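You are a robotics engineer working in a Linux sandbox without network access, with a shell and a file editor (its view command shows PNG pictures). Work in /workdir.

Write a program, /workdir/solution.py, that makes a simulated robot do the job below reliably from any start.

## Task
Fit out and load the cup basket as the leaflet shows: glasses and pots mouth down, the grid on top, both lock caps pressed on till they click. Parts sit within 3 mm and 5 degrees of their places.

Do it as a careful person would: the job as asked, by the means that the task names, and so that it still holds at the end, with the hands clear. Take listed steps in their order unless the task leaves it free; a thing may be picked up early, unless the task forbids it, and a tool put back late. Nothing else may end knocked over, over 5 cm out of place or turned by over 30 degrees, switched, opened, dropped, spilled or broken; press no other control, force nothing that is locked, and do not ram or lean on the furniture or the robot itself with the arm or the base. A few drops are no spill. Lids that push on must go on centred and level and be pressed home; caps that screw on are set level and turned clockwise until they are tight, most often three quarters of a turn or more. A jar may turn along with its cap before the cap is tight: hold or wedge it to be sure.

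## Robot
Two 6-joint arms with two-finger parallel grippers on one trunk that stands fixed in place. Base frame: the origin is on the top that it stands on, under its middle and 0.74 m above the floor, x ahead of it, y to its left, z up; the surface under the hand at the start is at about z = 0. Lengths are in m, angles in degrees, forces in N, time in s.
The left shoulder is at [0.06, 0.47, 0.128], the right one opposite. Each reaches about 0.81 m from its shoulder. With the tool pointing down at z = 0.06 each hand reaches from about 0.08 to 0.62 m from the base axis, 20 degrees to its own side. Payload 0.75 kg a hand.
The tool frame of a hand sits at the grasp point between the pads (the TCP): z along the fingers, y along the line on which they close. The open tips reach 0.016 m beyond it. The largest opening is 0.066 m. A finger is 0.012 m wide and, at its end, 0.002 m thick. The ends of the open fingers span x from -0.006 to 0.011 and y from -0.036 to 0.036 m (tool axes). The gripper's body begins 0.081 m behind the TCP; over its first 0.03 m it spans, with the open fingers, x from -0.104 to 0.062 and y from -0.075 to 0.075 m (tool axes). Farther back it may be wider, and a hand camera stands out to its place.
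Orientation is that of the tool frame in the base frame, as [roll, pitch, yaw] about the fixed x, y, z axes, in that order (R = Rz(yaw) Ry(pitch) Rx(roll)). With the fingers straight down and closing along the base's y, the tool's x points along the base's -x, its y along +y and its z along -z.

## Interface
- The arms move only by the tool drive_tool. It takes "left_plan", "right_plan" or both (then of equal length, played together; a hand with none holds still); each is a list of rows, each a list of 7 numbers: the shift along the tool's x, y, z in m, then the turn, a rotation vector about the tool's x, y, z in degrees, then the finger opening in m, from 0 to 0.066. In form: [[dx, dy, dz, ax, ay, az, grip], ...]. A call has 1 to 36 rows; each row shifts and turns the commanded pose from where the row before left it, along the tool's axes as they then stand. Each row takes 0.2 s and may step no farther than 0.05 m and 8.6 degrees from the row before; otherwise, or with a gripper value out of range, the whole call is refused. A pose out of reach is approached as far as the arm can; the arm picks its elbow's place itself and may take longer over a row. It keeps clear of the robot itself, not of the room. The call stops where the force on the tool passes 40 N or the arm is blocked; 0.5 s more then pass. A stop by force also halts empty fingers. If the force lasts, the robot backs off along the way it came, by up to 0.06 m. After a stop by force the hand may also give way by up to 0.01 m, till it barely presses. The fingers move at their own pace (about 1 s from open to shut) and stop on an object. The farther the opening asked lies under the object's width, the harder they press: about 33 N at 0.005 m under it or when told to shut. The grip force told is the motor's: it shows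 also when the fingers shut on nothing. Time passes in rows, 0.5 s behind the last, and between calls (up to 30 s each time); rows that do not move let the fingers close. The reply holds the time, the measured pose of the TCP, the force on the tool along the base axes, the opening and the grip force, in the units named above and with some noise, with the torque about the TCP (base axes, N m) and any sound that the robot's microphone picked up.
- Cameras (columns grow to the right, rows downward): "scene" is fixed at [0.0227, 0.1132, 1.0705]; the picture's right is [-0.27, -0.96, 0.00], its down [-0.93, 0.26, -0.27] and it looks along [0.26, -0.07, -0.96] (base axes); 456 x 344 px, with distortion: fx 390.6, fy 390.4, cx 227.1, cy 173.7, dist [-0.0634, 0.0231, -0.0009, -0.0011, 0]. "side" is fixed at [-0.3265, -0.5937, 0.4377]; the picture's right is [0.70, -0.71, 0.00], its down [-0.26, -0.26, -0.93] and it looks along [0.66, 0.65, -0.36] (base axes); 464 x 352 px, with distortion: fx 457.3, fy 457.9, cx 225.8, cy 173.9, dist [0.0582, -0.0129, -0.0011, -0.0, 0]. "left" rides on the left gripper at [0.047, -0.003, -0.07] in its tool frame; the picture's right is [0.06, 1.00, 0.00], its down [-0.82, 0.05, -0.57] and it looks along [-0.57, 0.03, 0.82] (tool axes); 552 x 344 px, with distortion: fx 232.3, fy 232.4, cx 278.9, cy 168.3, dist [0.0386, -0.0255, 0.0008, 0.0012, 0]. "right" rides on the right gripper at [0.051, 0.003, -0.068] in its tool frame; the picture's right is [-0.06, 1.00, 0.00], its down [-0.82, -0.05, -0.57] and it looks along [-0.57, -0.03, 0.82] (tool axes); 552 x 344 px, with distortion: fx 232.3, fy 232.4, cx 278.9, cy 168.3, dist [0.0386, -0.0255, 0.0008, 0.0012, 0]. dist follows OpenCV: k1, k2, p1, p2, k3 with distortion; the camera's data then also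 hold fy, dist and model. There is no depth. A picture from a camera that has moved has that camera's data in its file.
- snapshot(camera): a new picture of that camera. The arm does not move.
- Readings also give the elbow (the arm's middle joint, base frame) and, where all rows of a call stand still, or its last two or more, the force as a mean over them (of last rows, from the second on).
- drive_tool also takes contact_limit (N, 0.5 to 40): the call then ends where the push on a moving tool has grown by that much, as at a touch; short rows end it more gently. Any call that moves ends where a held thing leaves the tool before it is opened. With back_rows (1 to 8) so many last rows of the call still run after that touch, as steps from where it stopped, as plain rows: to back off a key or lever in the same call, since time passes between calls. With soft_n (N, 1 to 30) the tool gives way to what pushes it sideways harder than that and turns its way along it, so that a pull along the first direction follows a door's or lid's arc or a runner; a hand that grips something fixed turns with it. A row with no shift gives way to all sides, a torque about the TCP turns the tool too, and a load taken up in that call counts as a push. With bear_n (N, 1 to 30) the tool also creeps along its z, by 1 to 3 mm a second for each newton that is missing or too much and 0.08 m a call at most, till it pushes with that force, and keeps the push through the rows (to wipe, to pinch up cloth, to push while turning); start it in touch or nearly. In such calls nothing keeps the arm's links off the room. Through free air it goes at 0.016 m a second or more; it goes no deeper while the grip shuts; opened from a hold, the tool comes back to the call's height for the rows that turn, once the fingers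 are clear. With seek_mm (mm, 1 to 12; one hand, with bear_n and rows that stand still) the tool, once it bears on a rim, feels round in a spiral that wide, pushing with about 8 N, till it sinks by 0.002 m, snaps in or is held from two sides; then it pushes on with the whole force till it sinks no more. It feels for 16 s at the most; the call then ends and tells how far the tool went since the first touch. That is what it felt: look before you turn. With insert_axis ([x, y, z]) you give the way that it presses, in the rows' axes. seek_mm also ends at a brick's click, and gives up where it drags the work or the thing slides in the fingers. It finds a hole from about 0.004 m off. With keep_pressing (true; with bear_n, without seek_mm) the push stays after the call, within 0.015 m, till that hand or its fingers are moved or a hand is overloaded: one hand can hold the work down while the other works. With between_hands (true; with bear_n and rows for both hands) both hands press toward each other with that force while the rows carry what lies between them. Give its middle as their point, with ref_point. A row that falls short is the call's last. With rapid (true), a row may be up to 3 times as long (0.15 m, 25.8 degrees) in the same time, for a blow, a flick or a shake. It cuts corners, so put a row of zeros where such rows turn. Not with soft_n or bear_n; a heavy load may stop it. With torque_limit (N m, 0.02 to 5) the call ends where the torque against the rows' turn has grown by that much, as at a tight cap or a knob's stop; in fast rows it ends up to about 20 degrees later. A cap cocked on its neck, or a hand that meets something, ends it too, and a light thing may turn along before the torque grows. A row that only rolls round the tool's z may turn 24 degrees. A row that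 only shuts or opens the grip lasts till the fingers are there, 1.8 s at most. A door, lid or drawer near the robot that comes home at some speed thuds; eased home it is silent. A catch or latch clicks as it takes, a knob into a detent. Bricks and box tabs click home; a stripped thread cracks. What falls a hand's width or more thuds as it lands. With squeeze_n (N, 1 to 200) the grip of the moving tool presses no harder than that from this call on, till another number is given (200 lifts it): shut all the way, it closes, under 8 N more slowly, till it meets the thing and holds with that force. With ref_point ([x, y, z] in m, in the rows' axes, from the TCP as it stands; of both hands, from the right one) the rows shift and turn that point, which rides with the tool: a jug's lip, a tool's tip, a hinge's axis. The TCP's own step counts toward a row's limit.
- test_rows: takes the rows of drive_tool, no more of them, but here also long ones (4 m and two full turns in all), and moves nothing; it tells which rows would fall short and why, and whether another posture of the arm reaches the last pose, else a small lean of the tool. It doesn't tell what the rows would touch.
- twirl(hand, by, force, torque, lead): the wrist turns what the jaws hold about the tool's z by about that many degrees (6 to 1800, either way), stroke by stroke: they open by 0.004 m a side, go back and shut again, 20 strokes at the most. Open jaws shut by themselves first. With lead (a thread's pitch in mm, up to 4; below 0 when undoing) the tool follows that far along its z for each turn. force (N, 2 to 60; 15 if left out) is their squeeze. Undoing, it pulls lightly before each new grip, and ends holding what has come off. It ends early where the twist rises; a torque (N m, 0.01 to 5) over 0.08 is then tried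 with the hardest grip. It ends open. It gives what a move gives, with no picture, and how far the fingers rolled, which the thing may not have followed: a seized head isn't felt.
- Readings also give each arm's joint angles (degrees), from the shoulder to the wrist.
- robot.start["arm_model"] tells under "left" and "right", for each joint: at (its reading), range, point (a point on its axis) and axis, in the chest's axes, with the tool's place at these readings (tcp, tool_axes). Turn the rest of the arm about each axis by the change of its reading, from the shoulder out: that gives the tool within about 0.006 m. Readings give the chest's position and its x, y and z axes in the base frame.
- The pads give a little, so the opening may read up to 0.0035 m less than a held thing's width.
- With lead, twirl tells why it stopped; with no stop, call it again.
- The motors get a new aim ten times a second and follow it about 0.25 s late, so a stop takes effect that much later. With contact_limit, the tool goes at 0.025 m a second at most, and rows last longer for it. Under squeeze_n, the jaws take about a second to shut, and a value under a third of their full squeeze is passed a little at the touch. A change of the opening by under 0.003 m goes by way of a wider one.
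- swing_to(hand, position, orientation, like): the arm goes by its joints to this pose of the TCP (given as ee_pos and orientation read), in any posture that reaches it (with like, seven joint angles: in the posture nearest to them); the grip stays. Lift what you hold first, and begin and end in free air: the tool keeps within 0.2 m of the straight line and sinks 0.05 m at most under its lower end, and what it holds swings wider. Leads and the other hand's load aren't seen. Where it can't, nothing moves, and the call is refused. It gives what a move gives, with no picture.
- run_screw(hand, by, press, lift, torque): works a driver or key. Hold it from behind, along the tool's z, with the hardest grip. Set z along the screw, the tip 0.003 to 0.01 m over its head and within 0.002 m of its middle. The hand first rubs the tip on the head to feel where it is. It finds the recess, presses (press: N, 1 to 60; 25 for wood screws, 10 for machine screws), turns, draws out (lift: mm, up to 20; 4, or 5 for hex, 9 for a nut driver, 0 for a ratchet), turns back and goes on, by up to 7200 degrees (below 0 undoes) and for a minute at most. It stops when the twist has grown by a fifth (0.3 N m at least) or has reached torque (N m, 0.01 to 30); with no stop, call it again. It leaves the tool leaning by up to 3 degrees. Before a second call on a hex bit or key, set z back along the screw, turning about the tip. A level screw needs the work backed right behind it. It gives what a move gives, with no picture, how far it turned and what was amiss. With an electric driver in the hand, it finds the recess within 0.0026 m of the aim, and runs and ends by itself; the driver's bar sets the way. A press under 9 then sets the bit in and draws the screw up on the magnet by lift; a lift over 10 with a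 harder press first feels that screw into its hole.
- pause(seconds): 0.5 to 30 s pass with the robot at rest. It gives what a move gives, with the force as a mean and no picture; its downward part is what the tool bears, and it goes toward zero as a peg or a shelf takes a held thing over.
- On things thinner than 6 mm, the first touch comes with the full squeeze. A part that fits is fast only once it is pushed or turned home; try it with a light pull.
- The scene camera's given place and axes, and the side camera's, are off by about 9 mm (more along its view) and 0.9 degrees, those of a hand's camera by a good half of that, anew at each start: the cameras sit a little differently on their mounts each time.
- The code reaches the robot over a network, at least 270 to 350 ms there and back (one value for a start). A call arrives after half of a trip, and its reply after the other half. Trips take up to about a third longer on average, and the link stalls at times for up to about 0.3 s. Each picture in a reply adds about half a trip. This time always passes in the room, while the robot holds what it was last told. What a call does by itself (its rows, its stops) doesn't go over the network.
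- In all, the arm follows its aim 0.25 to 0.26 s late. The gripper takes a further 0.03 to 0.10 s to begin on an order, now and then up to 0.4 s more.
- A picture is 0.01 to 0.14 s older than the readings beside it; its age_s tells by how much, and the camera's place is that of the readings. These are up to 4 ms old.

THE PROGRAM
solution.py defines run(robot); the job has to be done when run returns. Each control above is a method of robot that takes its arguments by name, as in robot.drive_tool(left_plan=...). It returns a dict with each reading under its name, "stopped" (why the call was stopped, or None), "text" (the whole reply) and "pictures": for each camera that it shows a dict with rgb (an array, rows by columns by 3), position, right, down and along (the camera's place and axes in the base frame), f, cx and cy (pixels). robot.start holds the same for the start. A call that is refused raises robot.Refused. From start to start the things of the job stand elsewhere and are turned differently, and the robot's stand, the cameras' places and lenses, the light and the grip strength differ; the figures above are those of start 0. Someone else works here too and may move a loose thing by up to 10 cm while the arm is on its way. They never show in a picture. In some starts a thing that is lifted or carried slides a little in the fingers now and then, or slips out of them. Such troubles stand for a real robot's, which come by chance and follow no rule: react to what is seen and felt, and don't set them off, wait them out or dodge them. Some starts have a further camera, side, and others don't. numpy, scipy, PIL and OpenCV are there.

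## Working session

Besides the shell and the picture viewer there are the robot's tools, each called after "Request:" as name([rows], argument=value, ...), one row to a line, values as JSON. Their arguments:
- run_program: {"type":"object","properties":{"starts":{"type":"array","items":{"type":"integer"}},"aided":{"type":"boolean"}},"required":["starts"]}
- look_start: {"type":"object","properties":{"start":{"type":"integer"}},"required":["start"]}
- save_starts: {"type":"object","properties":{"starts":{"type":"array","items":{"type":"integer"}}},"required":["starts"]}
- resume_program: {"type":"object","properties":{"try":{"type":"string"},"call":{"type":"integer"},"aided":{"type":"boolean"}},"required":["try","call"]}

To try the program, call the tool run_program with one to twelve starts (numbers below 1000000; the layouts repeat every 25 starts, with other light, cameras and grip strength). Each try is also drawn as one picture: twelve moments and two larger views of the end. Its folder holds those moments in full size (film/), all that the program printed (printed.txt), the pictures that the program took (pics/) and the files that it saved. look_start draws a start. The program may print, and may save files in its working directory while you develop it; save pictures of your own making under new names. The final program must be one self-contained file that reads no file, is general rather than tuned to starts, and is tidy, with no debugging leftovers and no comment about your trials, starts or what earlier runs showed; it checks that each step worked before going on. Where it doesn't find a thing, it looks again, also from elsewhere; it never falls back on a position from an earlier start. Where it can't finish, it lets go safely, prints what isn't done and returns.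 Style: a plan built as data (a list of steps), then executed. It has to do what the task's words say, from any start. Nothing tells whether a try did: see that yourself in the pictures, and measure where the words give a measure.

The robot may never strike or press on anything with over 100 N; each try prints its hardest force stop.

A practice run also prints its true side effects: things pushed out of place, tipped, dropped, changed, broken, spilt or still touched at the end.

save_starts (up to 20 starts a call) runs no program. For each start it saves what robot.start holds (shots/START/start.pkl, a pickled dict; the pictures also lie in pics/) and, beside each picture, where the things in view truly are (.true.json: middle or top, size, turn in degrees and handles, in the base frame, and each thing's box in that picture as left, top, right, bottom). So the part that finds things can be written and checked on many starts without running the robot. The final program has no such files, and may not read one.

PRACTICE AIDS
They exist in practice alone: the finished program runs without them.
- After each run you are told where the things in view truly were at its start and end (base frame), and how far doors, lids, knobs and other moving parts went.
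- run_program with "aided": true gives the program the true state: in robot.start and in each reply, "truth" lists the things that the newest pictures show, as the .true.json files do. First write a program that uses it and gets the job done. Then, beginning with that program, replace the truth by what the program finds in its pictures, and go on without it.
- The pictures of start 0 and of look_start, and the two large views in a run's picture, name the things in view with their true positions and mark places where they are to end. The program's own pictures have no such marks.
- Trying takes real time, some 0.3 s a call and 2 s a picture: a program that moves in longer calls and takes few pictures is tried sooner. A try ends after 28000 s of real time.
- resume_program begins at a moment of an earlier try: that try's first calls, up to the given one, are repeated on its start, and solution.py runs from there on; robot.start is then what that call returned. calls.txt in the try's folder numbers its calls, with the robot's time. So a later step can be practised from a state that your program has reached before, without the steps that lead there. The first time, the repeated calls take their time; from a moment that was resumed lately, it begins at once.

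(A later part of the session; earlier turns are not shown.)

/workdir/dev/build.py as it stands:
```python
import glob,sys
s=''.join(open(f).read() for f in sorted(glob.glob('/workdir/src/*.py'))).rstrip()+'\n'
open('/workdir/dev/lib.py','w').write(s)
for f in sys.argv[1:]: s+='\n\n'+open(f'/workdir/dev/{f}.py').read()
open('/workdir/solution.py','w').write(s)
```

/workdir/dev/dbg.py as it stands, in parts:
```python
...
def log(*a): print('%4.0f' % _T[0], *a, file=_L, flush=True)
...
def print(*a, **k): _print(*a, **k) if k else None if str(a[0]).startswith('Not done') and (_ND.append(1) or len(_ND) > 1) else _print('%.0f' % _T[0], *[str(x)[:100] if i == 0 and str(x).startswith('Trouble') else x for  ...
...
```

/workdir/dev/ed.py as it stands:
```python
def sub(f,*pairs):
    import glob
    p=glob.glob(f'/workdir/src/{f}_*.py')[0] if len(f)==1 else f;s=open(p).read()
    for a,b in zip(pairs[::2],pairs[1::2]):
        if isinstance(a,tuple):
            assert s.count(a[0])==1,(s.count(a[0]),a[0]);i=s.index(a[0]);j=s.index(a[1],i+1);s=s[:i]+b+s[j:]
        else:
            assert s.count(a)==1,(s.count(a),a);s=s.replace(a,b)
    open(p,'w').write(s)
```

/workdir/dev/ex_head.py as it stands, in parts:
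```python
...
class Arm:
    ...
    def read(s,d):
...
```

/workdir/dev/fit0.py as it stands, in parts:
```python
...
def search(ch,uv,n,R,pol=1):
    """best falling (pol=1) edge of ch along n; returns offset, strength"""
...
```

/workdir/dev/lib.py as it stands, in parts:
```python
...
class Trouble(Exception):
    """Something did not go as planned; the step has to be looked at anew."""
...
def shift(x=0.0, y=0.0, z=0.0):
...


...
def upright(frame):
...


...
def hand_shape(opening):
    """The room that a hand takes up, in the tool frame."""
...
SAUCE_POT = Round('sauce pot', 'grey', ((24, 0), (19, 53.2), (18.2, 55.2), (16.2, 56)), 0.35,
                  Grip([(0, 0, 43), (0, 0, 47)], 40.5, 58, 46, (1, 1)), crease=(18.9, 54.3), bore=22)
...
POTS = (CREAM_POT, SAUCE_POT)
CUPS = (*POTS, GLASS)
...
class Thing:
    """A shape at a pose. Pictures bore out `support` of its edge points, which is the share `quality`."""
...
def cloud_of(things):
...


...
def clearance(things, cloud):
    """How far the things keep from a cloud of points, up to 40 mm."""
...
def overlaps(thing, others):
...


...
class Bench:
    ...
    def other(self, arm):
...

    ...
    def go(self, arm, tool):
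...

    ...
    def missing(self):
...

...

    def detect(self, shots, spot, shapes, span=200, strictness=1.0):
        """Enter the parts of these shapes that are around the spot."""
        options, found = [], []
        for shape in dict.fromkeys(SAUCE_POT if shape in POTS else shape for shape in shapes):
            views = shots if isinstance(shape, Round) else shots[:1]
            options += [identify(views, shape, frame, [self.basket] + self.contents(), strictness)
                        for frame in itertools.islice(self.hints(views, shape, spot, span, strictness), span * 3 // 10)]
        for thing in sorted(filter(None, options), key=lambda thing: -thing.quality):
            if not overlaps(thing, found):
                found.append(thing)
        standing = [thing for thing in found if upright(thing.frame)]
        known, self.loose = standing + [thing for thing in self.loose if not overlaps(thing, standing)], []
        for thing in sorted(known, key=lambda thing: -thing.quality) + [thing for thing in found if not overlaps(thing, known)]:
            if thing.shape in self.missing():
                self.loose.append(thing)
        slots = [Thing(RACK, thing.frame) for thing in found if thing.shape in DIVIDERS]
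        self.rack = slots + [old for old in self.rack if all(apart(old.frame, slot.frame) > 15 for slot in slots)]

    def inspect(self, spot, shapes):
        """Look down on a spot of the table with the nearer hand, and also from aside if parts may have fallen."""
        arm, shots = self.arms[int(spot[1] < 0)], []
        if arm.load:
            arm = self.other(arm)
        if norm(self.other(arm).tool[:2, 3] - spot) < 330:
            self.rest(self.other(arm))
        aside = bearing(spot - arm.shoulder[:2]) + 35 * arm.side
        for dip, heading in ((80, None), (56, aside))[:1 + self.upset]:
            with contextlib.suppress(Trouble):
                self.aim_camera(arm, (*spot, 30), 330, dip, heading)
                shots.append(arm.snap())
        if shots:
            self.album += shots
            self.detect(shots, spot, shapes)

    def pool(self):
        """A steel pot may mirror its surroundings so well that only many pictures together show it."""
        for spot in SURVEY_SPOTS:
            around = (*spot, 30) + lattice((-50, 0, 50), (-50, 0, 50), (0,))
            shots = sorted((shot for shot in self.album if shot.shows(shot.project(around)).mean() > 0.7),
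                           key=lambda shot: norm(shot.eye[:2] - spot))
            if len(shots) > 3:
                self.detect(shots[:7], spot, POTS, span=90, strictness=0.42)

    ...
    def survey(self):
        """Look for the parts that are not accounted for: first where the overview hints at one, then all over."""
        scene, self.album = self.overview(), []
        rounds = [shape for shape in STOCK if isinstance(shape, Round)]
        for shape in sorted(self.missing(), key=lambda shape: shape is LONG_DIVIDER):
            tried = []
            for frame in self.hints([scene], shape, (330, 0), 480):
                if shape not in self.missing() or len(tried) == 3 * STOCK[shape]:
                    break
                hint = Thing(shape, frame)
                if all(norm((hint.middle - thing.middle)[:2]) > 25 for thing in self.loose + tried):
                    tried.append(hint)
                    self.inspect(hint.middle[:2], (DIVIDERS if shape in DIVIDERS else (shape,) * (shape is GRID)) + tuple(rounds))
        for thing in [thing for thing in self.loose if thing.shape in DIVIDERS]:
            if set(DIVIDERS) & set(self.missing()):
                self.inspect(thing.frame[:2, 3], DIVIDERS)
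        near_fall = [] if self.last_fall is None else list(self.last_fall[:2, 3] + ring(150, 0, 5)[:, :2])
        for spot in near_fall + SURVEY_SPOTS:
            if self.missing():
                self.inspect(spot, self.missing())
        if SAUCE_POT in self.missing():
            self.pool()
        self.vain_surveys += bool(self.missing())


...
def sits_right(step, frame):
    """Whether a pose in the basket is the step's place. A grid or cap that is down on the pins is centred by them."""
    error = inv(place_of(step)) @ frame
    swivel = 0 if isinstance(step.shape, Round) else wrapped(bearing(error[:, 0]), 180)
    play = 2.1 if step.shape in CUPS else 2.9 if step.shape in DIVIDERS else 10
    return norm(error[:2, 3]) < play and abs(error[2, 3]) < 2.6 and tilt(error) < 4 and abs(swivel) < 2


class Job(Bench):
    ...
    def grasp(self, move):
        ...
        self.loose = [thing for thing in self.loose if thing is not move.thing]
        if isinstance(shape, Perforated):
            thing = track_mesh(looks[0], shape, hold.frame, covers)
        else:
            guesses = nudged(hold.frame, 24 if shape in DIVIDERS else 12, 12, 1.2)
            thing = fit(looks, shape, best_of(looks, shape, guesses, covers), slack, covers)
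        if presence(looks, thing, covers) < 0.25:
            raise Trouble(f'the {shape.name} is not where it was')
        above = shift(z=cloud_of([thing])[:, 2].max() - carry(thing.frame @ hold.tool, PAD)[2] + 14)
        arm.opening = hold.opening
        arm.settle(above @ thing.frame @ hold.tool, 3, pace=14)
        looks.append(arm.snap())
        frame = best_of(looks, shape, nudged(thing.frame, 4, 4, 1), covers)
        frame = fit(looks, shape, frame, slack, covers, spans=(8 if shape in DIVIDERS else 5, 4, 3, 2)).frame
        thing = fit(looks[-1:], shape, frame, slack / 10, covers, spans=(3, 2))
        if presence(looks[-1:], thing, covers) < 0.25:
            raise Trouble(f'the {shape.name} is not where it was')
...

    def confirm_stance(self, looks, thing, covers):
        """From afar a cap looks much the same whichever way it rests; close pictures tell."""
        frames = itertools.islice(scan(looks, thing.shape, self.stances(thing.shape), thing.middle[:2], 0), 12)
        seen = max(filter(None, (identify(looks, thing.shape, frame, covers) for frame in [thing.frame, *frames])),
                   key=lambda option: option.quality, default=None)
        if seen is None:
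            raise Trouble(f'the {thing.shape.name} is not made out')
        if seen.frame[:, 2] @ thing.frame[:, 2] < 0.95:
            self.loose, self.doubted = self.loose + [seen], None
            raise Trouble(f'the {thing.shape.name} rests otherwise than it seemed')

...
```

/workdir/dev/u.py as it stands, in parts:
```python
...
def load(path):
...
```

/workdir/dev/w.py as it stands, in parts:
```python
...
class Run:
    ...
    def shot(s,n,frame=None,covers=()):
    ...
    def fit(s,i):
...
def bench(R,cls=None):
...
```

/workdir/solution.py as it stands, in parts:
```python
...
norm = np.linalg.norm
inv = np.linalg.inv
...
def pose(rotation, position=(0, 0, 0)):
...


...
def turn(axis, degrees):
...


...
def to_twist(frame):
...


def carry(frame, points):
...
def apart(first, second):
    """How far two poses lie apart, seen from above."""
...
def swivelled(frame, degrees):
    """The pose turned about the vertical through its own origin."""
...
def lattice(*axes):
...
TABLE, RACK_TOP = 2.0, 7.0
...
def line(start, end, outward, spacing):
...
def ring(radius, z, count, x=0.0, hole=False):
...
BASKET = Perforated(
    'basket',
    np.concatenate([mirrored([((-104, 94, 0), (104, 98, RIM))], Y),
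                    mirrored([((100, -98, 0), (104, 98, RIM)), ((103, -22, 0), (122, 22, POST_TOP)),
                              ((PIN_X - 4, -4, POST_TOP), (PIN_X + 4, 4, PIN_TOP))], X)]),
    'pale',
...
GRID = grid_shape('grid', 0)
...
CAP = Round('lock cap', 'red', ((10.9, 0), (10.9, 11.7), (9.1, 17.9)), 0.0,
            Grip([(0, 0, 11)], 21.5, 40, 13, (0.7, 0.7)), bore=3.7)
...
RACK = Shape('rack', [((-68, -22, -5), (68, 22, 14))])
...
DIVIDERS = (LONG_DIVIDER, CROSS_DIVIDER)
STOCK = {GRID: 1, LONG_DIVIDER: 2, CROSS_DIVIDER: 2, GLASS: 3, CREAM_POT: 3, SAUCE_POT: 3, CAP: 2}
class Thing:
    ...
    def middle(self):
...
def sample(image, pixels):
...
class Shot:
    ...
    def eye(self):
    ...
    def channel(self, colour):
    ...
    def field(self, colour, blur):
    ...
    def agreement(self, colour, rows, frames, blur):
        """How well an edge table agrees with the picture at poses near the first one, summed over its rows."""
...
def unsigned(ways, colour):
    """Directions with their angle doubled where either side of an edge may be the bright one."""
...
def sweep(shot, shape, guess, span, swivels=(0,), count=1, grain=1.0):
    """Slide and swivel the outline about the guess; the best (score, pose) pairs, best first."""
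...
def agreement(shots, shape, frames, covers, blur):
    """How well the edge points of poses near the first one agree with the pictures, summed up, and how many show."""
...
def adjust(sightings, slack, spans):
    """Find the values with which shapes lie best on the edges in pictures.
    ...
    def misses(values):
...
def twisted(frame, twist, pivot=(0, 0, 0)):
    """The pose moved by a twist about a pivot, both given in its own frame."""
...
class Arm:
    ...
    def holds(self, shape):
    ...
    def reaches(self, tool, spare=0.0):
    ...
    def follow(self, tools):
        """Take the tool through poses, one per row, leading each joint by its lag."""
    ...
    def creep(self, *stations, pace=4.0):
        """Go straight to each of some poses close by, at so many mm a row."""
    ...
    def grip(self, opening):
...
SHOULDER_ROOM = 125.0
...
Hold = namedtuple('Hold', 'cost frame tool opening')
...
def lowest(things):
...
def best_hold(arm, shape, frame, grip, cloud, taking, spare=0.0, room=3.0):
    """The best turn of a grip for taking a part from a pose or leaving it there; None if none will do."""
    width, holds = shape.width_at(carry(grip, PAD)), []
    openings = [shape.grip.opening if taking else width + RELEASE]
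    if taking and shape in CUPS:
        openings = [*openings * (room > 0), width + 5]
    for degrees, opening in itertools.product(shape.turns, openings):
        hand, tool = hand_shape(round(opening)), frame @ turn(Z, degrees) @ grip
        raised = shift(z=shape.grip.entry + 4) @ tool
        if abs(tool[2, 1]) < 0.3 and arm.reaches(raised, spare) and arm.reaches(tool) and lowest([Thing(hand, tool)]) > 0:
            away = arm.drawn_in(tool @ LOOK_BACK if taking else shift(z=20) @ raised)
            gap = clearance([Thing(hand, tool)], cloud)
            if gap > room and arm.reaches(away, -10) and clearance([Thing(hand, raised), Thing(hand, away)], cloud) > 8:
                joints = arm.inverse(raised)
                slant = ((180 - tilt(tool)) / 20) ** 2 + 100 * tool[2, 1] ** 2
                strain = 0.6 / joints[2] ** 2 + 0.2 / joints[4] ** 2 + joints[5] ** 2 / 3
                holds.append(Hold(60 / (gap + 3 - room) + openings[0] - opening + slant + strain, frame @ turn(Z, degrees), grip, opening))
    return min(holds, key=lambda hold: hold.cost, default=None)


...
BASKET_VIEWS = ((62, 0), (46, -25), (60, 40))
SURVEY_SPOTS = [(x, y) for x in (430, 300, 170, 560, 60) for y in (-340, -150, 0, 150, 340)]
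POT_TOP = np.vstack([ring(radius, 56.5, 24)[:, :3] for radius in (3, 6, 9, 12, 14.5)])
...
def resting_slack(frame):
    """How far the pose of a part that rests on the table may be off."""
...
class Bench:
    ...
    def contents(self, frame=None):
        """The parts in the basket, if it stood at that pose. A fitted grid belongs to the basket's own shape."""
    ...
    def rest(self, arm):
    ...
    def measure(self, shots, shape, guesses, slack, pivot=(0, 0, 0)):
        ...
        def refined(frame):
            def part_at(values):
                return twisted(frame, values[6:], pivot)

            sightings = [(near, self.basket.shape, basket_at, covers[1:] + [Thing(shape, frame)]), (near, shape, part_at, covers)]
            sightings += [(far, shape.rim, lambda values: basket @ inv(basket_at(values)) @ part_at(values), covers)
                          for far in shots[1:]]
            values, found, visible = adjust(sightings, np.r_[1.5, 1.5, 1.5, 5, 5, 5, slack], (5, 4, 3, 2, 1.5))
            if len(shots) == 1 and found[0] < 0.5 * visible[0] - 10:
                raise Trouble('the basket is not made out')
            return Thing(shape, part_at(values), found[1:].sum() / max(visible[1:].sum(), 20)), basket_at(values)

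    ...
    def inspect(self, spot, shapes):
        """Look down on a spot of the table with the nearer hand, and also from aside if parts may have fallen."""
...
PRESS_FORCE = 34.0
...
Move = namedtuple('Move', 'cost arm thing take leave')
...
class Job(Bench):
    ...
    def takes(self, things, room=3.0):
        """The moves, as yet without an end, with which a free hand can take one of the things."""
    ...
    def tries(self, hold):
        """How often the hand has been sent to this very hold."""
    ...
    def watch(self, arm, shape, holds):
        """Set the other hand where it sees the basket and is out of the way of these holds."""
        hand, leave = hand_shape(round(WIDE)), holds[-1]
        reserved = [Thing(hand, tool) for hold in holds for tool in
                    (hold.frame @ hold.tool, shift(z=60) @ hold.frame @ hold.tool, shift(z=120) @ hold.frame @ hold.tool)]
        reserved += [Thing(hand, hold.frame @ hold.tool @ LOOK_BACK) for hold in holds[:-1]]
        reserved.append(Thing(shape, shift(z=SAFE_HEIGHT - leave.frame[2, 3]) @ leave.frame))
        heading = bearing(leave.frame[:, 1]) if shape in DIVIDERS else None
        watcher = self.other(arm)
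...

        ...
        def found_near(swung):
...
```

View /workdir/v/a.png

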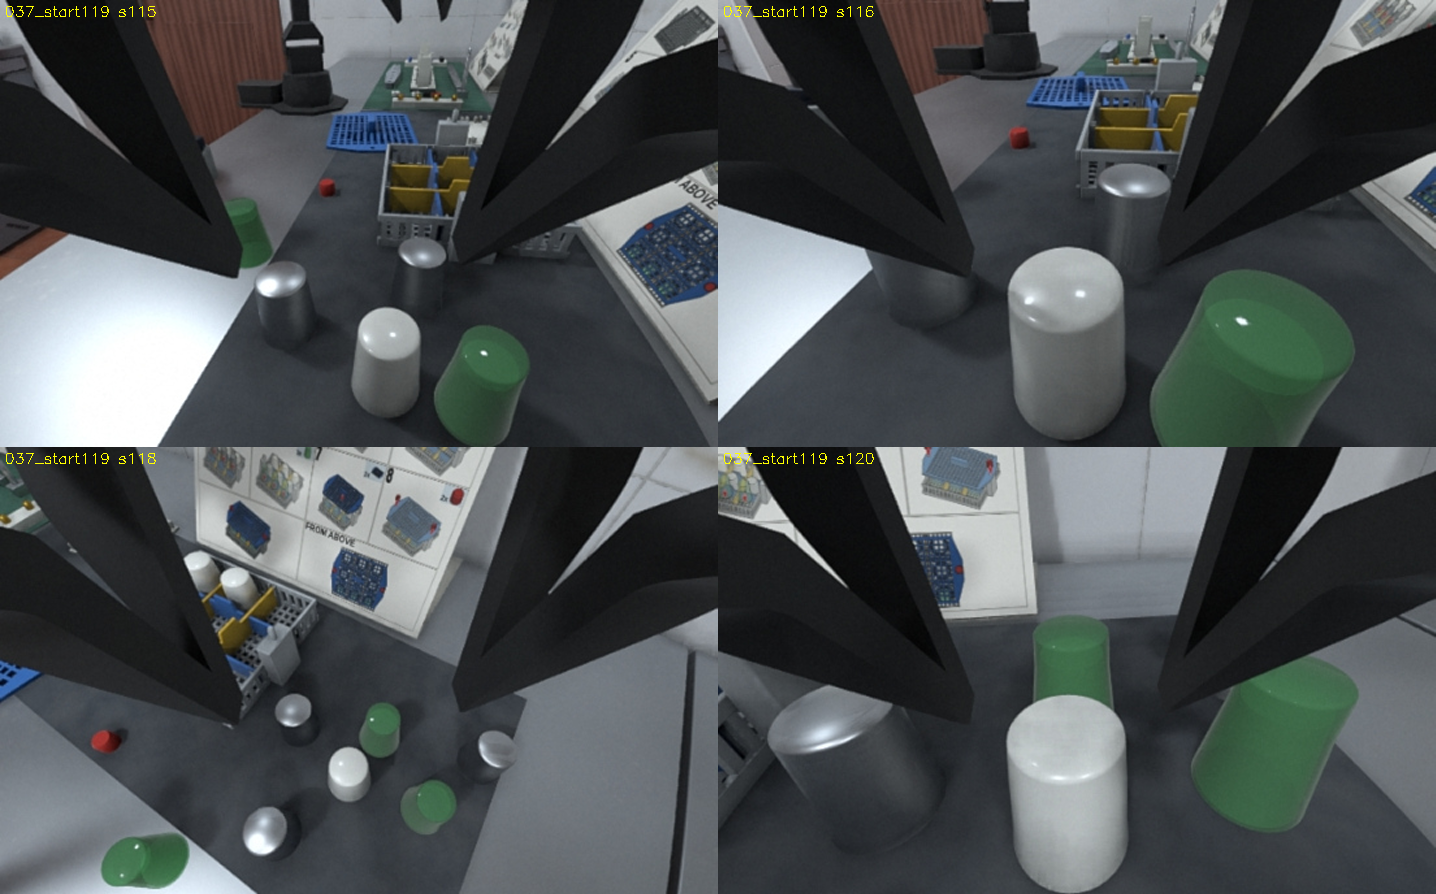

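```bash
cd /workdir && cat > dev/q5.py <<'E'
import re,glob,collections
n=collections.Counter();runs=0
for f in sorted(glob.glob('runs/0[1-3]*/log.txt')):
    if f[5:8] in('026',): continue
    L=open(f).read().split('\n');last=None;runs+=1
    for i,l in enumerate(L):
        m=re.search(r'pick (\w+) ([a-z ]+) \[',l)
        if m: last=m[2];n[last]+=1
        if ('TROUBLE' in l and ('left the tool' in l or 'has slipped' in l or 'in the fingers' in l)): print(f.split('/')[1],l.split()[0],last,l[13:70])
print(runs,n)
E
python3 dev/q5.py
```

```text
024_start8 851 shot glass the right arm stopped: stopped in row 8 (right hand): the
025_start41 331 cream pot the right arm stopped: stopped in row 9 (right hand): the
030_start27 510 cream pot the right arm stopped: stopped in row 7 (right hand): the
030_start27 619 cream pot the right arm stopped: stopped in row 9 (right hand): the
030_start27 1464 grid the left arm stopped: stopped in row 9 (left hand): the h
030_start32 4398 cream pot the cream pot is not made out in the fingers
031_start31 159 grid the grid is not made out in the fingers
031_start31 174 grid the grid is not made out in the fingers
031_start31 190 grid the grid is not made out in the fingers
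031_start31 206 grid the grid is not made out in the fingers
031_start31 222 grid the grid is not made out in the fingers
031_start31 238 grid the grid is not made out in the fingers
031_start31 254 grid the grid is not made out in the fingers
031_start31 270 grid the grid is not made out in the fingers
031_start31 281 grid the grid is not made out in the fingers
031_start31 286 grid the grid is not made out in the fingers
031_start31 292 grid the grid is not made out in the fingers
031_start37 380 lock cap the right arm stopped: stopped in row 10 (right hand): th
031_start50 144 grid the grid is not made out in the fingers
031_start50 181 grid the grid is not made out in the fingers
031_start50 196 grid the grid is not made out in the fingers
031_start50 212 grid the grid is not made out in the fingers
031_start50 227 grid the grid is not made out in the fingers
031_start50 242 grid the grid is not made out in the fingers
031_start50 258 grid the grid is not made out in the fingers
031_start54 129 grid the grid is not made out in the fingers
031_start54 144 grid the grid is not made out in the fingers
031_start54 158 grid the grid is not made out in the fingers
031_start54 172 grid the grid is not made out in the fingers
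031_start54 187 grid the grid is not made out in the fingers
031_start54 200 grid the grid is not made out in the fingers
031_start54 214 grid the grid is not made out in the fingers
031_start54 227 grid the grid is not made out in the fingers
031_start55 139 grid the grid is not made out in the fingers
031_start55 153 grid the grid is not made out in the fingers
031_start55 168 grid the grid is not made out in the fingers
031_start55 184 grid the grid is not made out in the fingers
031_start55 199 grid the grid is not made out in the fingers
031_start55 215 grid the grid is not made out in the fingers
031_start55 231 grid the grid is not made out in the fingers
031_start55 246 grid the grid is not made out in the fingers
031_start55 258 grid the grid is not made out in the fingers
031_start55 263 grid the grid is not made out in the fingers
031_start55 268 grid the grid is not made out in the fingers
031_start65 174 grid the grid is not made out in the fingers
031_start65 189 grid the grid is not made out in the fingers
031_start65 206 grid the grid is not made out in the fingers
031_start65 222 grid the grid is not made out in the fingers
031_start65 239 grid the grid is not made out in the fingers
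031_start65 255 grid the grid is not made out in the fingers
033_start76 628 sauce pot the right arm stopped: stopped in row 9 (right hand): the
033_start78 615 sauce pot the right arm stopped: stopped in row 1 (right hand): the
033_start80 483 cream pot the cream pot has slipped
033_start92 686 shot glass the right arm stopped: stopped in row 7 (right hand): the
033_start93 704 shot glass the right arm stopped: stopped in row 1 (right hand): the
033_start93 748 shot glass the right arm stopped: stopped in row 14 (right hand): th
033_start94 977 cream pot the cream pot is not made out in the fingers
033_start94 979 cream pot the right arm stopped: stopped in row 1 (right hand): the
034_start101 1507 sauce pot the sauce pot is not made out in the fingers
035_start109 839 sauce pot the right arm stopped: stopped in row 1 (right hand): the
037_start136 794 sauce pot the right arm stopped: stopped in row 9 (right hand): the
037_start137 826 shot glass the right arm stopped: stopped in row 7 (right hand): the
114 Counter({'cream pot': 249, 'sauce pot': 236, 'shot glass': 211, 'lock cap': 157, 'cross divider': 141, 'long divider': 140, 'grid': 72, 'basket': 70, 'divider': 61, 'pot': 24})
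```

```bash
cd /workdir && cat > dev/e2.py <<'E'
from ed import sub
sub('f',
'''    def detect(self, shots, spot, shapes, span=200, strictness=1.0):
        """Enter the parts of these shapes that are around the spot."""
        options, found = [], []
''','''    def sighted(self, shots, spot, shapes, span=200, strictness=1.0):
        """The parts of these shapes that the pictures show around the spot."""
        options, found = [], []
''',
'''                found.append(thing)
        standing = [thing for thing in found if upright(thing.frame)]
''','''                found.append(thing)
        return found

    def enter(self, found):
        """Add parts to the loose ones. Where that makes too many of a kind, the least certain ones go."""
        standing = [thing for thing in found if upright(thing.frame)]
''',
'self.detect(shots, spot, shapes)','self.enter(self.sighted(shots, spot, shapes))',
'self.detect(shots[:7], spot, POTS, span=90, strictness=0.42)','self.enter(self.sighted(shots[:7], spot, POTS, span=90, strictness=0.42))',
'''"""A steel pot may mirror its surroundings so well that only many pictures together show it."""''',
'''"""A pot may match its surroundings so well that only many pictures together show it."""''',
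'if SAUCE_POT in self.missing():\n            self.pool()','if set(POTS) & set(self.missing()):\n            self.pool()')
sub('g','abs(error[2, 3]) < 2.6','-4 < error[2, 3] < 2.6',
'''        above = shift(z=cloud_of([thing])''','''        self.confirm_room(looks[-1], thing, hold)
        above = shift(z=cloud_of([thing])''',
'''    def confirm_stance(''','''    def confirm_room(self, shot, thing, hold):
        """See that no cup has been put where the fingers are to go."""
        hand = Thing(hand_shape(round(hold.opening)), thing.frame @ hold.tool)
        for cup in self.sighted([shot], hand.frame[:2, 3], {other.shape for other in self.loose} & set(CUPS), span=70):
            if not overlaps(cup, [thing] + self.standing()) and clearance([hand], cloud_of([cup])) < 3:
                self.doubted = hand.frame
                raise Trouble(f'a {cup.shape.name} has been put next to the {thing.shape.name}')

    def confirm_stance(''')
E
./py dev/e2.py; python3 dev/build.py dbg
cat > dev/q6.py <<'E'
from w import *
import os
tot=0;T=0
for d in sorted(glob.glob('runs/037_*')+glob.glob('runs/033_*'))[int(sys.argv[1])::2]:
    R=Run(os.path.basename(d));J=bench(R)
    for i,F in enumerate(R.F):
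        if F['who']!='grasp' or R.F[i-1]['who']=='grasp': continue
        sh,shape,g,f=R.fit(i)[-1]
        cov=sh.covers;sh.covers=[]
        J.basket=next(t for t in cov if 'basket' in t.shape.name);J.fitted={}
        th=Thing(shape,f);t0=time.process_time()
        S=J.sighted([sh],f[:2,3],CUPS,span=70);T+=time.process_time()-t0;tot+=1
        for c in S:
            if not overlaps(c,[th]+cov): print(d,i,F['t'],sh.n,shape.name,'|',c.shape.name,(c.frame-f)[:3,3].round(),round(c.quality,2),flush=True)
print(tot,T/tot)
E
(./py dev/q6.py 0 > /tmp/o0 & ./py dev/q6.py 1 > /tmp/o1; wait); cat /tmp/o0 /tmp/o1
```

```text
Traceback (most recent call last):
  File "/workdir/dev/q6.py", line 10, in <module>
    J.basket=next(t for t in cov if 'basket' in t.shape.name);J.fitted={}
             ~~~~^^^^^^^^^^^^^^^^^^^^^^^^^^^^^^^^^^^^^^^^^^^^
StopIteration
Traceback (most recent call last):
  File "/workdir/dev/q6.py", line 10, in <module>
    J.basket=next(t for t in cov if 'basket' in t.shape.name);J.fitted={}
             ~~~~^^^^^^^^^^^^^^^^^^^^^^^^^^^^^^^^^^^^^^^^^^^^
StopIteration
```

```bash
cd /workdir && sed -i "s/J.basket=next(t for t in cov if 'basket' in t.shape.name)/J.basket=next((t for t in cov if 'basket' in t.shape.name),J.basket)/" dev/q6.py; (./py dev/q6.py 0 > /tmp/o0 & ./py dev/q6.py 1 > /tmp/o1; wait); cat /tmp/o0 /tmp/o1
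```

```text
runs/037_start119 323 532.1 115 cream pot | shot glass [58. -6.  2.] 0.52
229 0.07533503926637548
208 0.07575220163461541
```

```bash
cd /workdir && ./py -c "
import sys;sys.path.insert(0,'dev')
from ed import sub
sub('g','self.doubted = hand.frame','self.doubted = cup.frame')"; ./lg 037_start110 800 830 150 | grep "press\|HEARD\|CHECK\|miss"; cat > dev/q7.py <<'E'
import re,glob
import numpy as np
for f in sorted(glob.glob('runs/03[3-7]*/log.txt')):
    L=open(f).read().split('\n');P=[];h=None;out=[]
    for l in L:
        if ' press ' in l:
            F=[float(x) for x in re.search(r'F \[(.*?)\]',l)[1].split()];P.append((float(re.search(r' z (\S+)',l)[1]),F[2]))
        if 'HEARD' in l and 'snap' in l: h=len(P)
        if 'CHECK lock' in l and P:
            c=[float(x) for x in re.search(r'\[(.*?)\]',l)[1].split()]
            out.append('n%d/%s F%s z%.1f'%(len(P),h,[round(p[1]) for p in P[-3:]],c[2]));P=[];h=None
    if out: print(f.split('/')[1],*out)
E
python3 dev/q7.py
```

```text
 808   miss [-0.1 -0.4 17.6 -1.6 -0.7  0.8] F [ 1.5 -1.1  2.2] pad [-0.7  0.  12.4] w 20.9
 812   miss [-0.7 -0.2  6.2 -1.4  3.2  0.4] F [-0.3  0.2  2.3] pad [-0.6  0.  11.8] w 20.9
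 814    press [ 0.4 -0.  -0.9  1.6  5.3 -0.2] z 107.1 F [-2.1  2.   3.5] w 20.9
 815    press [ 0.5 -0.  -1.7 -0.   3.5 -0.1] z 105.9 F [ 1.6 -1.5  5.4] w 20.9
 816 HEARD heard: snap
 816    press [ 0.9 -0.1 -2.4  0.1  1.8  0. ] z 104.6 F [-1.6  2.6  8.4] w 20.9
 817    press [ 0.9 -0.1 -4.3 -1.7  1.7 -1.7] z 104.5 F [-2.7  2.7 14.3] w 20.9
 823   CHECK lock cap [-1.2 -0.2  1.2  1.3  7.8  1. ] True
033_start75 n4/2 F[4, 13, 15] z1.3 n4/2 F[10, 11, 14] z0.9
033_start76 n7/5 F[12, 16, 18] z0.7 n7/5 F[11, 13, 14] z0.5
033_start77 n6/4 F[10, 14, 17] z1.3 n5/3 F[10, 14, 17] z1.4
033_start78 n4/2 F[9, 11, 12] z0.9 n6/4 F[10, 14, 16] z0.2
033_start79 n4/2 F[1, 11, 11] z1.4 n4/2 F[4, 13, 12] z0.9
033_start83 n5/3 F[10, 13, 15] z1.1 n5/3 F[6, 12, 16] z1.2
033_start84 n4/2 F[8, 11, 14] z1.0 n5/3 F[6, 12, 15] z1.0
033_start91 n5/3 F[9, 12, 14] z1.4 n7/5 F[8, 14, 10] z0.5
033_start92 n6/4 F[10, 14, 16] z0.9 n5/3 F[7, 11, 15] z1.1
033_start93 n4/2 F[8, 14, 18] z1.0 n5/3 F[8, 14, 15] z1.1
033_start94 n5/3 F[11, 13, 14] z0.9 n6/4 F[10, 12, 17] z1.0
034_start100 n4/2 F[4, 8, 15] z1.1 n4/2 F[4, 8, 13] z1.4
034_start105 n4/2 F[6, 9, 14] z1.1 n5/3 F[10, 14, 14] z1.0
035_start107 n5/3 F[7, 10, 14] z1.1 n5/3 F[10, 14, 15] z1.3
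035_start108 n4/2 F[5, 12, 12] z1.3 n7/5 F[11, 15, 17] z1.0
035_start109 n4/2 F[9, 12, 15] z0.9 n5/3 F[6, 12, 15] z1.0
035_start112 n5/3 F[10, 12, 14] z1.0 n5/3 F[8, 12, 14] z1.2
037_start104 n4/2 F[5, 10, 12] z1.1 n6/4 F[10, 12, 13] z1.0
037_start110 n4/2 F[5, 8, 14] z1.2 n4/2 F[8, 9, 12] z1.4
037_start113 n5/3 F[10, 14, 15] z1.3 n6/4 F[11, 12, 10] z0.2
037_start114 n4/2 F[4, 12, 13] z1.1 n5/3 F[12, 13, 15] z1.0
037_start115 n4/2 F[5, 11, 14] z0.9 n4/2 F[2, 4, 13] z1.1
037_start116 n5/3 F[9, 13, 10] z1.3 n6/4 F[5, 7, 14] z0.2
037_start117 n6/4 F[10, 14, 16] z0.8 n6/4 F[11, 13, 14] z0.8
037_start118 n4/2 F[4, 13, 14] z1.0 n5/3 F[12, 14, 16] z1.2
037_start119 n5/3 F[8, 13, 14] z0.9 n6/4 F[11, 14, 15] z1.2
037_start136 n5/3 F[6, 12, 10] z1.0 n5/3 F[4, 14, 16] z1.4
037_start137 n5/3 F[8, 13, 15] z1.2 n4/2 F[8, 12, 12] z1.2
037_start88 n5/3 F[10, 14, 16] z1.0 n6/4 F[7, 12, 13] z-0.2
```

```bash
cd /workdir && cat > dev/e3.py <<'E'
from ed import sub
sub('g','''        heard = ''
        for depth in range(0, 40, 2):
            clicked = 'snap' in heard or 'click' in heard
            heard += arm.follow([shift(z=-depth) @ tool])
            if clicked or arm.force[2] > PRESS_FORCE:
                break
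        arm.creep(arm.tool)
''','''        for depth in range(0, 40, 2):
            heard = arm.follow([shift(z=-depth) @ tool])
            clicked = 'snap' in heard or 'click' in heard
            if clicked or arm.force[2] > PRESS_FORCE:
                break
        if clicked:
            arm.follow([shift(z=-depth - 2) @ tool])
        else:
            print('A lock cap was pressed on, but no click was heard.')
        arm.creep(arm.tool)
''')
E
./py dev/e3.py; python3 dev/build.py; cat > dev/lint.py <<'E'
import ast,collections,re
src=open('solution.py').read();T=ast.parse(src)
loads=collections.Counter()
for n in ast.walk(T):
    if isinstance(n,ast.Name) and isinstance(n.ctx,ast.Load): loads[n.id]+=1
    if isinstance(n,ast.Attribute) and isinstance(n.ctx,ast.Load): loads[n.attr]+=1
for n in ast.walk(T):
    if isinstance(n,(ast.FunctionDef,ast.ClassDef)) and not loads[n.name] and not n.name.startswith('__'): print('unused def',n.name)
    if isinstance(n,ast.Name) and isinstance(n.ctx,ast.Store) and not loads[n.id] and n.id!='_': print('unused',n.id,n.lineno)
    if isinstance(n,ast.Attribute) and isinstance(n.ctx,ast.Store) and not loads[n.attr]: print('unused attr',n.attr)
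    if isinstance(n,(ast.Import,ast.ImportFrom)):
        for a in n.names:
            if not loads[(a.asname or a.name)]: print('import',a.name)
    if isinstance(n,ast.FunctionDef):
        L={m.id for m in ast.walk(n) if isinstance(m,ast.Name) and isinstance(m.ctx,ast.Load)}
        S={m.id for m in ast.walk(n) if isinstance(m,ast.Name) and isinstance(m.ctx,ast.Store)}|{a.arg for a in n.args.args}
        if S-L-{'_','self'}: print('local',n.name,S-L-{'_','self'})
import builtins
stores={n.id for n in ast.walk(T) if isinstance(n,ast.Name) and not isinstance(n.ctx,ast.Load)}|{n.name for n in ast.walk(T) if isinstance(n,(ast.FunctionDef,ast.ClassDef,ast.ExceptHandler))}|{n.arg for n in ast.walk(T) if isinstance(n,ast.arg)}|{(a.asname or a.name) for n in ast.walk(T) if isinstance(n,(ast.Import,ast.ImportFrom)) for a in n.names}
print('undefined',{n.id for n in ast.walk(T) if isinstance(n,ast.Name)}-stores-set(dir(builtins)))
L=src.split('\n');print(len(L),'lines; >120:',sum(len(l)>120 for l in L),'>130:',sum(len(l)>130 for l in L))
for i,l in enumerate(L):
    if len(l)>120: print(i+1,l)
E
python3 dev/lint.py
```

```text
unused def run
local edges {'eye'}
local width_at {'point'}
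undefined set()
1987 lines; >120: 34 >130: 4
259                 found.append(line((foot - self.fade) * radial, (head - self.fade) * radial + high * Z, radial, foot / 6))
392         plain = (brightness > np.percentile(brightness, 30)) & (few.max(1) < 250) & (np.ptp(few, axis=1) < 0.3 * brightness)
548     return sum(shot.agreement(shape.colour, rows, frames, blur) for shot, rows in zip(shots, tables)), sum(map(len, tables))
586         slopes = np.stack([np.concatenate(misses(values + step)) - errors for step in 0.01 * np.eye(len(slack))], 1) / 0.01
601     twist, found, visible = adjust([(shot, shape, lambda twist: twisted(guess, twist, pivot), covers) for shot in shots],
603     return Thing(shape, twisted(guess, twist, pivot), found.sum() / max(visible.sum(), 0.2 * len(shape.outline)), found.sum())
651             clarity.append((sample(shot.field(colour, 1.0), pixels) @ (1, -1j) * unsigned(normals @ (1, 1j), colour)).real)
665             behind = (along < norm(lines, axis=1) + 10) & (along ** 2 > norm(places - eye, axis=1)[:, None] ** 2 - 16 ** 2)
744         self.shoulder, self.drift, self.aim = self.shoulder + offset, shift(*offset) @ self.drift, shift(*offset) @ self.aim
757         return [Thing(hand_shape(round(self.load.shape.grip.width)), tool), Thing(self.load.shape, tool @ self.load.frame)]
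945     return any(norm(cloud_of([thing])[:, :2] - arm.shoulder[:2], axis=1).min() < SHOULDER_ROOM + spare for thing in things)
1037         if abs(tool[2, 1]) < 0.3 and arm.reaches(raised, spare) and arm.reaches(tool) and lowest([Thing(hand, tool)]) > 0:
1044                 holds.append(Hold(60 / (gap + 3 - room) + openings[0] - opening + slant + strain, frame @ turn(Z, degrees), grip, opening))
1095     inner, outer = (sample(shot.channel(CAP.colour), spots + scale * ring(radius, 0, 12)[:, :2]) for radius in (1.5, 6.5))
1149         things = self.fixed + self.rack + self.loose + ([self.leaflet, self.basket] + self.contents() if self.basket else [])
1251         """The grid hides the basket from the hand that brings it, so that hand measures it first, from the same pose."""
1254         basket = fit(shots, BASKET, self.basket.frame, (1.5, 1.5, 1.5, 5, 5, 5), self.contents(), spans=(5, 4, 3, 2, 1.5))
1270             sightings = [(near, self.basket.shape, basket_at, covers[1:] + [Thing(shape, frame)]), (near, shape, part_at, covers)]
1340         self.basket.frame = shift(*effects[0][:2] * angles[0] + rest[:2] / 2) @ swivelled(frames[0], np.degrees(angles[0]))
1360         return shown.mean() > (0.6 if shape is GRID else 0.85) and at_hand and clearance(grids, carry(frame, [(0, 0, 0)])) > 10
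1374             frames = [frame for score, frame in sweep(shots[0], shape, guess, span, range(0, 180, 2), 4 * STOCK[shape]) if score > 0.2]
1393         for thing in sorted(known, key=lambda thing: -thing.quality) + [thing for thing in found if not overlaps(thing, known)]:
1448                     self.inspect(hint.middle[:2], (DIVIDERS if shape in DIVIDERS else (shape,) * (shape is GRID)) + tuple(rounds))
1517             moves += [Move(cost + take.cost + 15 * self.tries(take), arm, thing, take, None) for cost, take in holds if take]
1522         return sum(norm(to_twist(inv(tool) @ hold.frame @ hold.tool) / (1, 1, 1, 15, 15, 15)) < 10 for tool in self.tried)
1543         spots = sorted(lattice(range(110, 480, 30), range(-330, 331, 30), (TABLE,)), key=lambda spot: norm(spot - 200 * X))
1547         """A move that stands a part where the goal can be reached from. A fallen part is stood up first, by way of its side if need be."""
1552             options = [(spot @ stance, spot) for stances in ([shift()], shape.fallen[::3]) for spot in spots[::3] for stance in stances]
1570         moves = [move._replace(leave=move.take._replace(frame=slide @ move.take.frame)) for move in self.takes([self.basket])
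1602                     (hold.frame @ hold.tool, shift(z=60) @ hold.frame @ hold.tool, shift(z=120) @ hold.frame @ hold.tool)]
1617         covers, slack = [thing for thing in self.standing(but=move.thing) if thing.shape is not RACK], resting_slack(hold.frame)
1714             swung = max((found_near(share * swing) for share in (-3.5, -1.8, 1.8, 3.5)), key=lambda thing: thing.quality)
1896         frames = [self.origin] * bool(vacant) + spots + [spot @ stance for spot in spots for stance in shape.fallen[::3]]
1918         takes = self.takes([thing for thing in self.loose if thing.shape is GRID and apart(thing.frame, self.basket.frame) < 120])
```

```bash
cd /workdir && cat > dev/e4.py <<'E'
from ed import sub
sub('b','''                found.append(line((foot - self.fade) * radial, (head - self.fade) * radial + high * Z, radial, foot / 6))
''','''                ends = (foot - self.fade) * radial, (head - self.fade) * radial + high * Z
                found.append(line(*ends, radial, foot / 6))
''')
sub('c','''        plain = (brightness > np.percentile(brightness, 30)) & (few.max(1) < 250) & (np.ptp(few, axis=1) < 0.3 * brightness)
''','''        well_lit = (brightness > np.percentile(brightness, 30)) & (few.max(1) < 250)
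        plain = well_lit & (np.ptp(few, axis=1) < 0.3 * brightness)
''',
'''    return sum(shot.agreement(shape.colour, rows, frames, blur) for shot, rows in zip(shots, tables)), sum(map(len, tables))
''','''    scores = sum(shot.agreement(shape.colour, rows, frames, blur) for shot, rows in zip(shots, tables))
    return scores, sum(map(len, tables))
''',
'''        slopes = np.stack([np.concatenate(misses(values + step)) - errors for step in 0.01 * np.eye(len(slack))], 1) / 0.01
''','''        probes = values + 0.01 * np.eye(len(slack))
        slopes = np.stack([np.concatenate(misses(probe)) - errors for probe in probes], 1) / 0.01
''',
'''    twist, found, visible = adjust([(shot, shape, lambda twist: twisted(guess, twist, pivot), covers) for shot in shots],
                                   slack, spans)
    return Thing(shape, twisted(guess, twist, pivot), found.sum() / max(visible.sum(), 0.2 * len(shape.outline)), found.sum())
''','''    sightings = [(shot, shape, lambda twist: twisted(guess, twist, pivot), covers) for shot in shots]
    twist, found, visible = adjust(sightings, slack, spans)
    quality = found.sum() / max(visible.sum(), 0.2 * len(shape.outline))
    return Thing(shape, twisted(guess, twist, pivot), quality, found.sum())
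''',
'''            clarity.append((sample(shot.field(colour, 1.0), pixels) @ (1, -1j) * unsigned(normals @ (1, 1j), colour)).real)
''','''            ways = unsigned(normals @ (1, 1j), colour)
            clarity.append((sample(shot.field(colour, 1.0), pixels) @ (1, -1j) * ways).real)
''',
'''            behind = (along < norm(lines, axis=1) + 10) & (along ** 2 > norm(places - eye, axis=1)[:, None] ** 2 - 16 ** 2)
''','''            in_line = along ** 2 > norm(places - eye, axis=1)[:, None] ** 2 - 16 ** 2
            behind = in_line & (along < norm(lines, axis=1) + 10)
''')
sub('d','''        self.shoulder, self.drift, self.aim = self.shoulder + offset, shift(*offset) @ self.drift, shift(*offset) @ self.aim
''','''        self.shoulder = self.shoulder + offset
        self.drift, self.aim = shift(*offset) @ self.drift, shift(*offset) @ self.aim
''',
'''        return [Thing(hand_shape(round(self.load.shape.grip.width)), tool), Thing(self.load.shape, tool @ self.load.frame)]
''','''        shape = self.load.shape
        return [Thing(hand_shape(round(shape.grip.width)), tool), Thing(shape, tool @ self.load.frame)]
''')
sub('e','''    return any(norm(cloud_of([thing])[:, :2] - arm.shoulder[:2], axis=1).min() < SHOULDER_ROOM + spare for thing in things)
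''','''    return any(norm(cloud_of([thing])[:, :2] - arm.shoulder[:2], axis=1).min() < SHOULDER_ROOM + spare
               for thing in things)
''',
'''        hand, tool = hand_shape(round(opening)), frame @ turn(Z, degrees) @ grip
        raised = shift(z=shape.grip.entry + 4) @ tool
        if abs(tool[2, 1]) < 0.3 and arm.reaches(raised, spare) and arm.reaches(tool) and lowest([Thing(hand, tool)]) > 0:
''','''        hand, turned = hand_shape(round(opening)), frame @ turn(Z, degrees)
        tool = turned @ grip
        raised = shift(z=shape.grip.entry + 4) @ tool
        closes_level = abs(tool[2, 1]) < 0.3
        if closes_level and arm.reaches(raised, spare) and arm.reaches(tool) and lowest([Thing(hand, tool)]) > 0:
''',
'''                holds.append(Hold(60 / (gap + 3 - room) + openings[0] - opening + slant + strain, frame @ turn(Z, degrees), grip, opening))
''','''                tightness = 60 / (gap + 3 - room) + openings[0] - opening
                holds.append(Hold(tightness + slant + strain, turned, grip, opening))
''')
sub('f','''    inner, outer = (sample(shot.channel(CAP.colour), spots + scale * ring(radius, 0, 12)[:, :2]) for radius in (1.5, 6.5))
''','''    inner, outer = (sample(shot.channel(CAP.colour), spots + scale * ring(radius, 0, 12)[:, :2])
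                    for radius in (1.5, 6.5))
''',
'''        things = self.fixed + self.rack + self.loose + ([self.leaflet, self.basket] + self.contents() if self.basket else [])
''','''        things = self.fixed + self.rack + self.loose
        if self.basket:
            things += [self.leaflet, self.basket] + self.contents()
''',
'"""The grid hides the basket from the hand that brings it, so that hand measures it first, from the same pose."""',
'"""The grid hides the basket from the hand that brings it, so that hand first looks from the same pose."""',
'''        basket = fit(shots, BASKET, self.basket.frame, (1.5, 1.5, 1.5, 5, 5, 5), self.contents(), spans=(5, 4, 3, 2, 1.5))
''','''        basket = fit(shots, BASKET, self.basket.frame, BASKET_SLACK, self.contents(), spans=(5, 4, 3, 2, 1.5))
''',
'np.r_[1.5, 1.5, 1.5, 5, 5, 5, slack]','np.r_[BASKET_SLACK, slack]',
'SURVEY_SPOTS = [(x','BASKET_SLACK = (1.5, 1.5, 1.5, 5, 5, 5)\nSURVEY_SPOTS = [(x',
'''            sightings = [(near, self.basket.shape, basket_at, covers[1:] + [Thing(shape, frame)]), (near, shape, part_at, covers)]
''','''            sightings = [(near, self.basket.shape, basket_at, covers[1:] + [Thing(shape, frame)]),
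                         (near, shape, part_at, covers)]
''',
'''        self.basket.frame = shift(*effects[0][:2] * angles[0] + rest[:2] / 2) @ swivelled(frames[0], np.degrees(angles[0]))
''','''        slide = shift(*effects[0][:2] * angles[0] + rest[:2] / 2)
        self.basket.frame = slide @ swivelled(frames[0], np.degrees(angles[0]))
''',
'''        return shown.mean() > (0.6 if shape is GRID else 0.85) and at_hand and clearance(grids, carry(frame, [(0, 0, 0)])) > 10
''','''        off_grid = clearance(grids, carry(frame, [(0, 0, 0)])) > 10
        return shown.mean() > (0.6 if shape is GRID else 0.85) and at_hand and off_grid
''',
'''            frames = [frame for score, frame in sweep(shots[0], shape, guess, span, range(0, 180, 2), 4 * STOCK[shape]) if score > 0.2]
''','''            peaks = sweep(shots[0], shape, guess, span, range(0, 180, 2), 4 * STOCK[shape])
            frames = [frame for score, frame in peaks if score > 0.2]
''',
'''        for thing in sorted(known, key=lambda thing: -thing.quality) + [thing for thing in found if not overlaps(thing, known)]:
''','''        fallen = [thing for thing in found if not overlaps(thing, known)]
        for thing in sorted(known, key=lambda thing: -thing.quality) + fallen:
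''',
'''                    self.inspect(hint.middle[:2], (DIVIDERS if shape in DIVIDERS else (shape,) * (shape is GRID)) + tuple(rounds))
''','''                    kin = DIVIDERS if shape in DIVIDERS else [GRID] if shape is GRID else []
                    self.inspect(hint.middle[:2], [*kin, *rounds])
''')
sub('g','''            moves += [Move(cost + take.cost + 15 * self.tries(take), arm, thing, take, None) for cost, take in holds if take]
''','''            moves += [Move(cost + take.cost + 15 * self.tries(take), arm, thing, take, None)
                      for cost, take in holds if take]
''',
'''        return sum(norm(to_twist(inv(tool) @ hold.frame @ hold.tool) / (1, 1, 1, 15, 15, 15)) < 10 for tool in self.tried)
''','''        twists = [to_twist(inv(tool) @ hold.frame @ hold.tool) for tool in self.tried]
        return sum(norm(twist / (1, 1, 1, 15, 15, 15)) < 10 for twist in twists)
''',
'''        spots = sorted(lattice(range(110, 480, 30), range(-330, 331, 30), (TABLE,)), key=lambda spot: norm(spot - 200 * X))
''','''        spots = sorted(lattice(range(110, 480, 30), range(-330, 331, 30), (TABLE,)),
                       key=lambda spot: norm(spot - 200 * X))
''',
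'''        """A move that stands a part where the goal can be reached from. A fallen part is stood up first, by way of its side if need be."""
''','''        """A move that stands a part where the goal can be reached from.

        A fallen part is stood up first, by way of its side if need be.
        """
''',
'''            options = [(spot @ stance, spot) for stances in ([shift()], shape.fallen[::3]) for spot in spots[::3] for stance in stances]
''','''            options = [(spot @ stance, spot) for stances in ([shift()], shape.fallen[::3])
                       for spot in spots[::3] for stance in stances]
''',
'''        moves = [move._replace(leave=move.take._replace(frame=slide @ move.take.frame)) for move in self.takes([self.basket])
                 if move.arm.reaches(slide @ move.take.frame @ move.take.tool)]
''','''        moves = [move._replace(leave=move.take._replace(frame=slide @ move.take.frame))
                 for move in self.takes([self.basket]) if move.arm.reaches(slide @ move.take.frame @ move.take.tool)]
''',
'''        reserved = [Thing(hand, tool) for hold in holds for tool in
                    (hold.frame @ hold.tool, shift(z=60) @ hold.frame @ hold.tool, shift(z=120) @ hold.frame @ hold.tool)]
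''','''        reserved = [Thing(hand, shift(z=rise) @ hold.frame @ hold.tool) for hold in holds for rise in (0, 60, 120)]
''',
'''        covers, slack = [thing for thing in self.standing(but=move.thing) if thing.shape is not RACK], resting_slack(hold.frame)
''','''        covers = [thing for thing in self.standing(but=move.thing) if thing.shape is not RACK]
        slack = resting_slack(hold.frame)
''',
'''            swung = max((found_near(share * swing) for share in (-3.5, -1.8, 1.8, 3.5)), key=lambda thing: thing.quality)
''','''            swung = max((found_near(share * swing) for share in (-3.5, -1.8, 1.8, 3.5)),
                        key=lambda thing: thing.quality)
''',
'''        frames = [self.origin] * bool(vacant) + spots + [spot @ stance for spot in spots for stance in shape.fallen[::3]]
''','''        lying = [spot @ stance for spot in spots for stance in shape.fallen[::3]]
        frames = [self.origin] * bool(vacant) + spots + lying
''',
'''        takes = self.takes([thing for thing in self.loose if thing.shape is GRID and apart(thing.frame, self.basket.frame) < 120])
''','''        takes = self.takes([thing for thing in self.loose
                            if thing.shape is GRID and apart(thing.frame, self.basket.frame) < 120])
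''')
E
./py dev/e4.py; python3 dev/build.py; python3 dev/lint.py; cp -r src dev/src_v8; grep -n "#" solution.py | grep -v "# ----" ; grep -n "truth\|open(\|pickle" solution.py
```

```text
unused def run
local edges {'eye'}
local width_at {'point'}
undefined set()
2020 lines; >120: 0 >130: 0
101:# An edge table has a row per point: place, tangent, and the way out of the body.
144:# How a part is handled: the places for the pads, its width there, the opening to come with, how
145:# high over its place it may first touch, and how far off (x, y) it may be at that height.
348:# A shape is brighter than its surroundings in its channel; in 'grey' it may be darker too.
928:# A way to hold a part: the part's pose, turned to suit, the tool's pose in the part's frame, and the fingers' opening.
1063:# Heading, dip and distance of the views of the basket on which an arm calibrates itself.
1066:# Dip of the views into the basket, and how far aside of the line from the shoulder.
1486:# A part and its place in the basket, whose x runs from post to post and whose y points to the back row.
1500:# A divider goes in one end first: its slide along, its height over the rim and its tilt in degrees.
1367:    def in_the_open(self, shot, shape, frame):
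1396:        return (frame for frame in frames if any(self.in_the_open(shot, shape, frame) for shot in shots))
```

```bash
cd /workdir && python3 dev/build.py dbg
```

```text
(no output)
```

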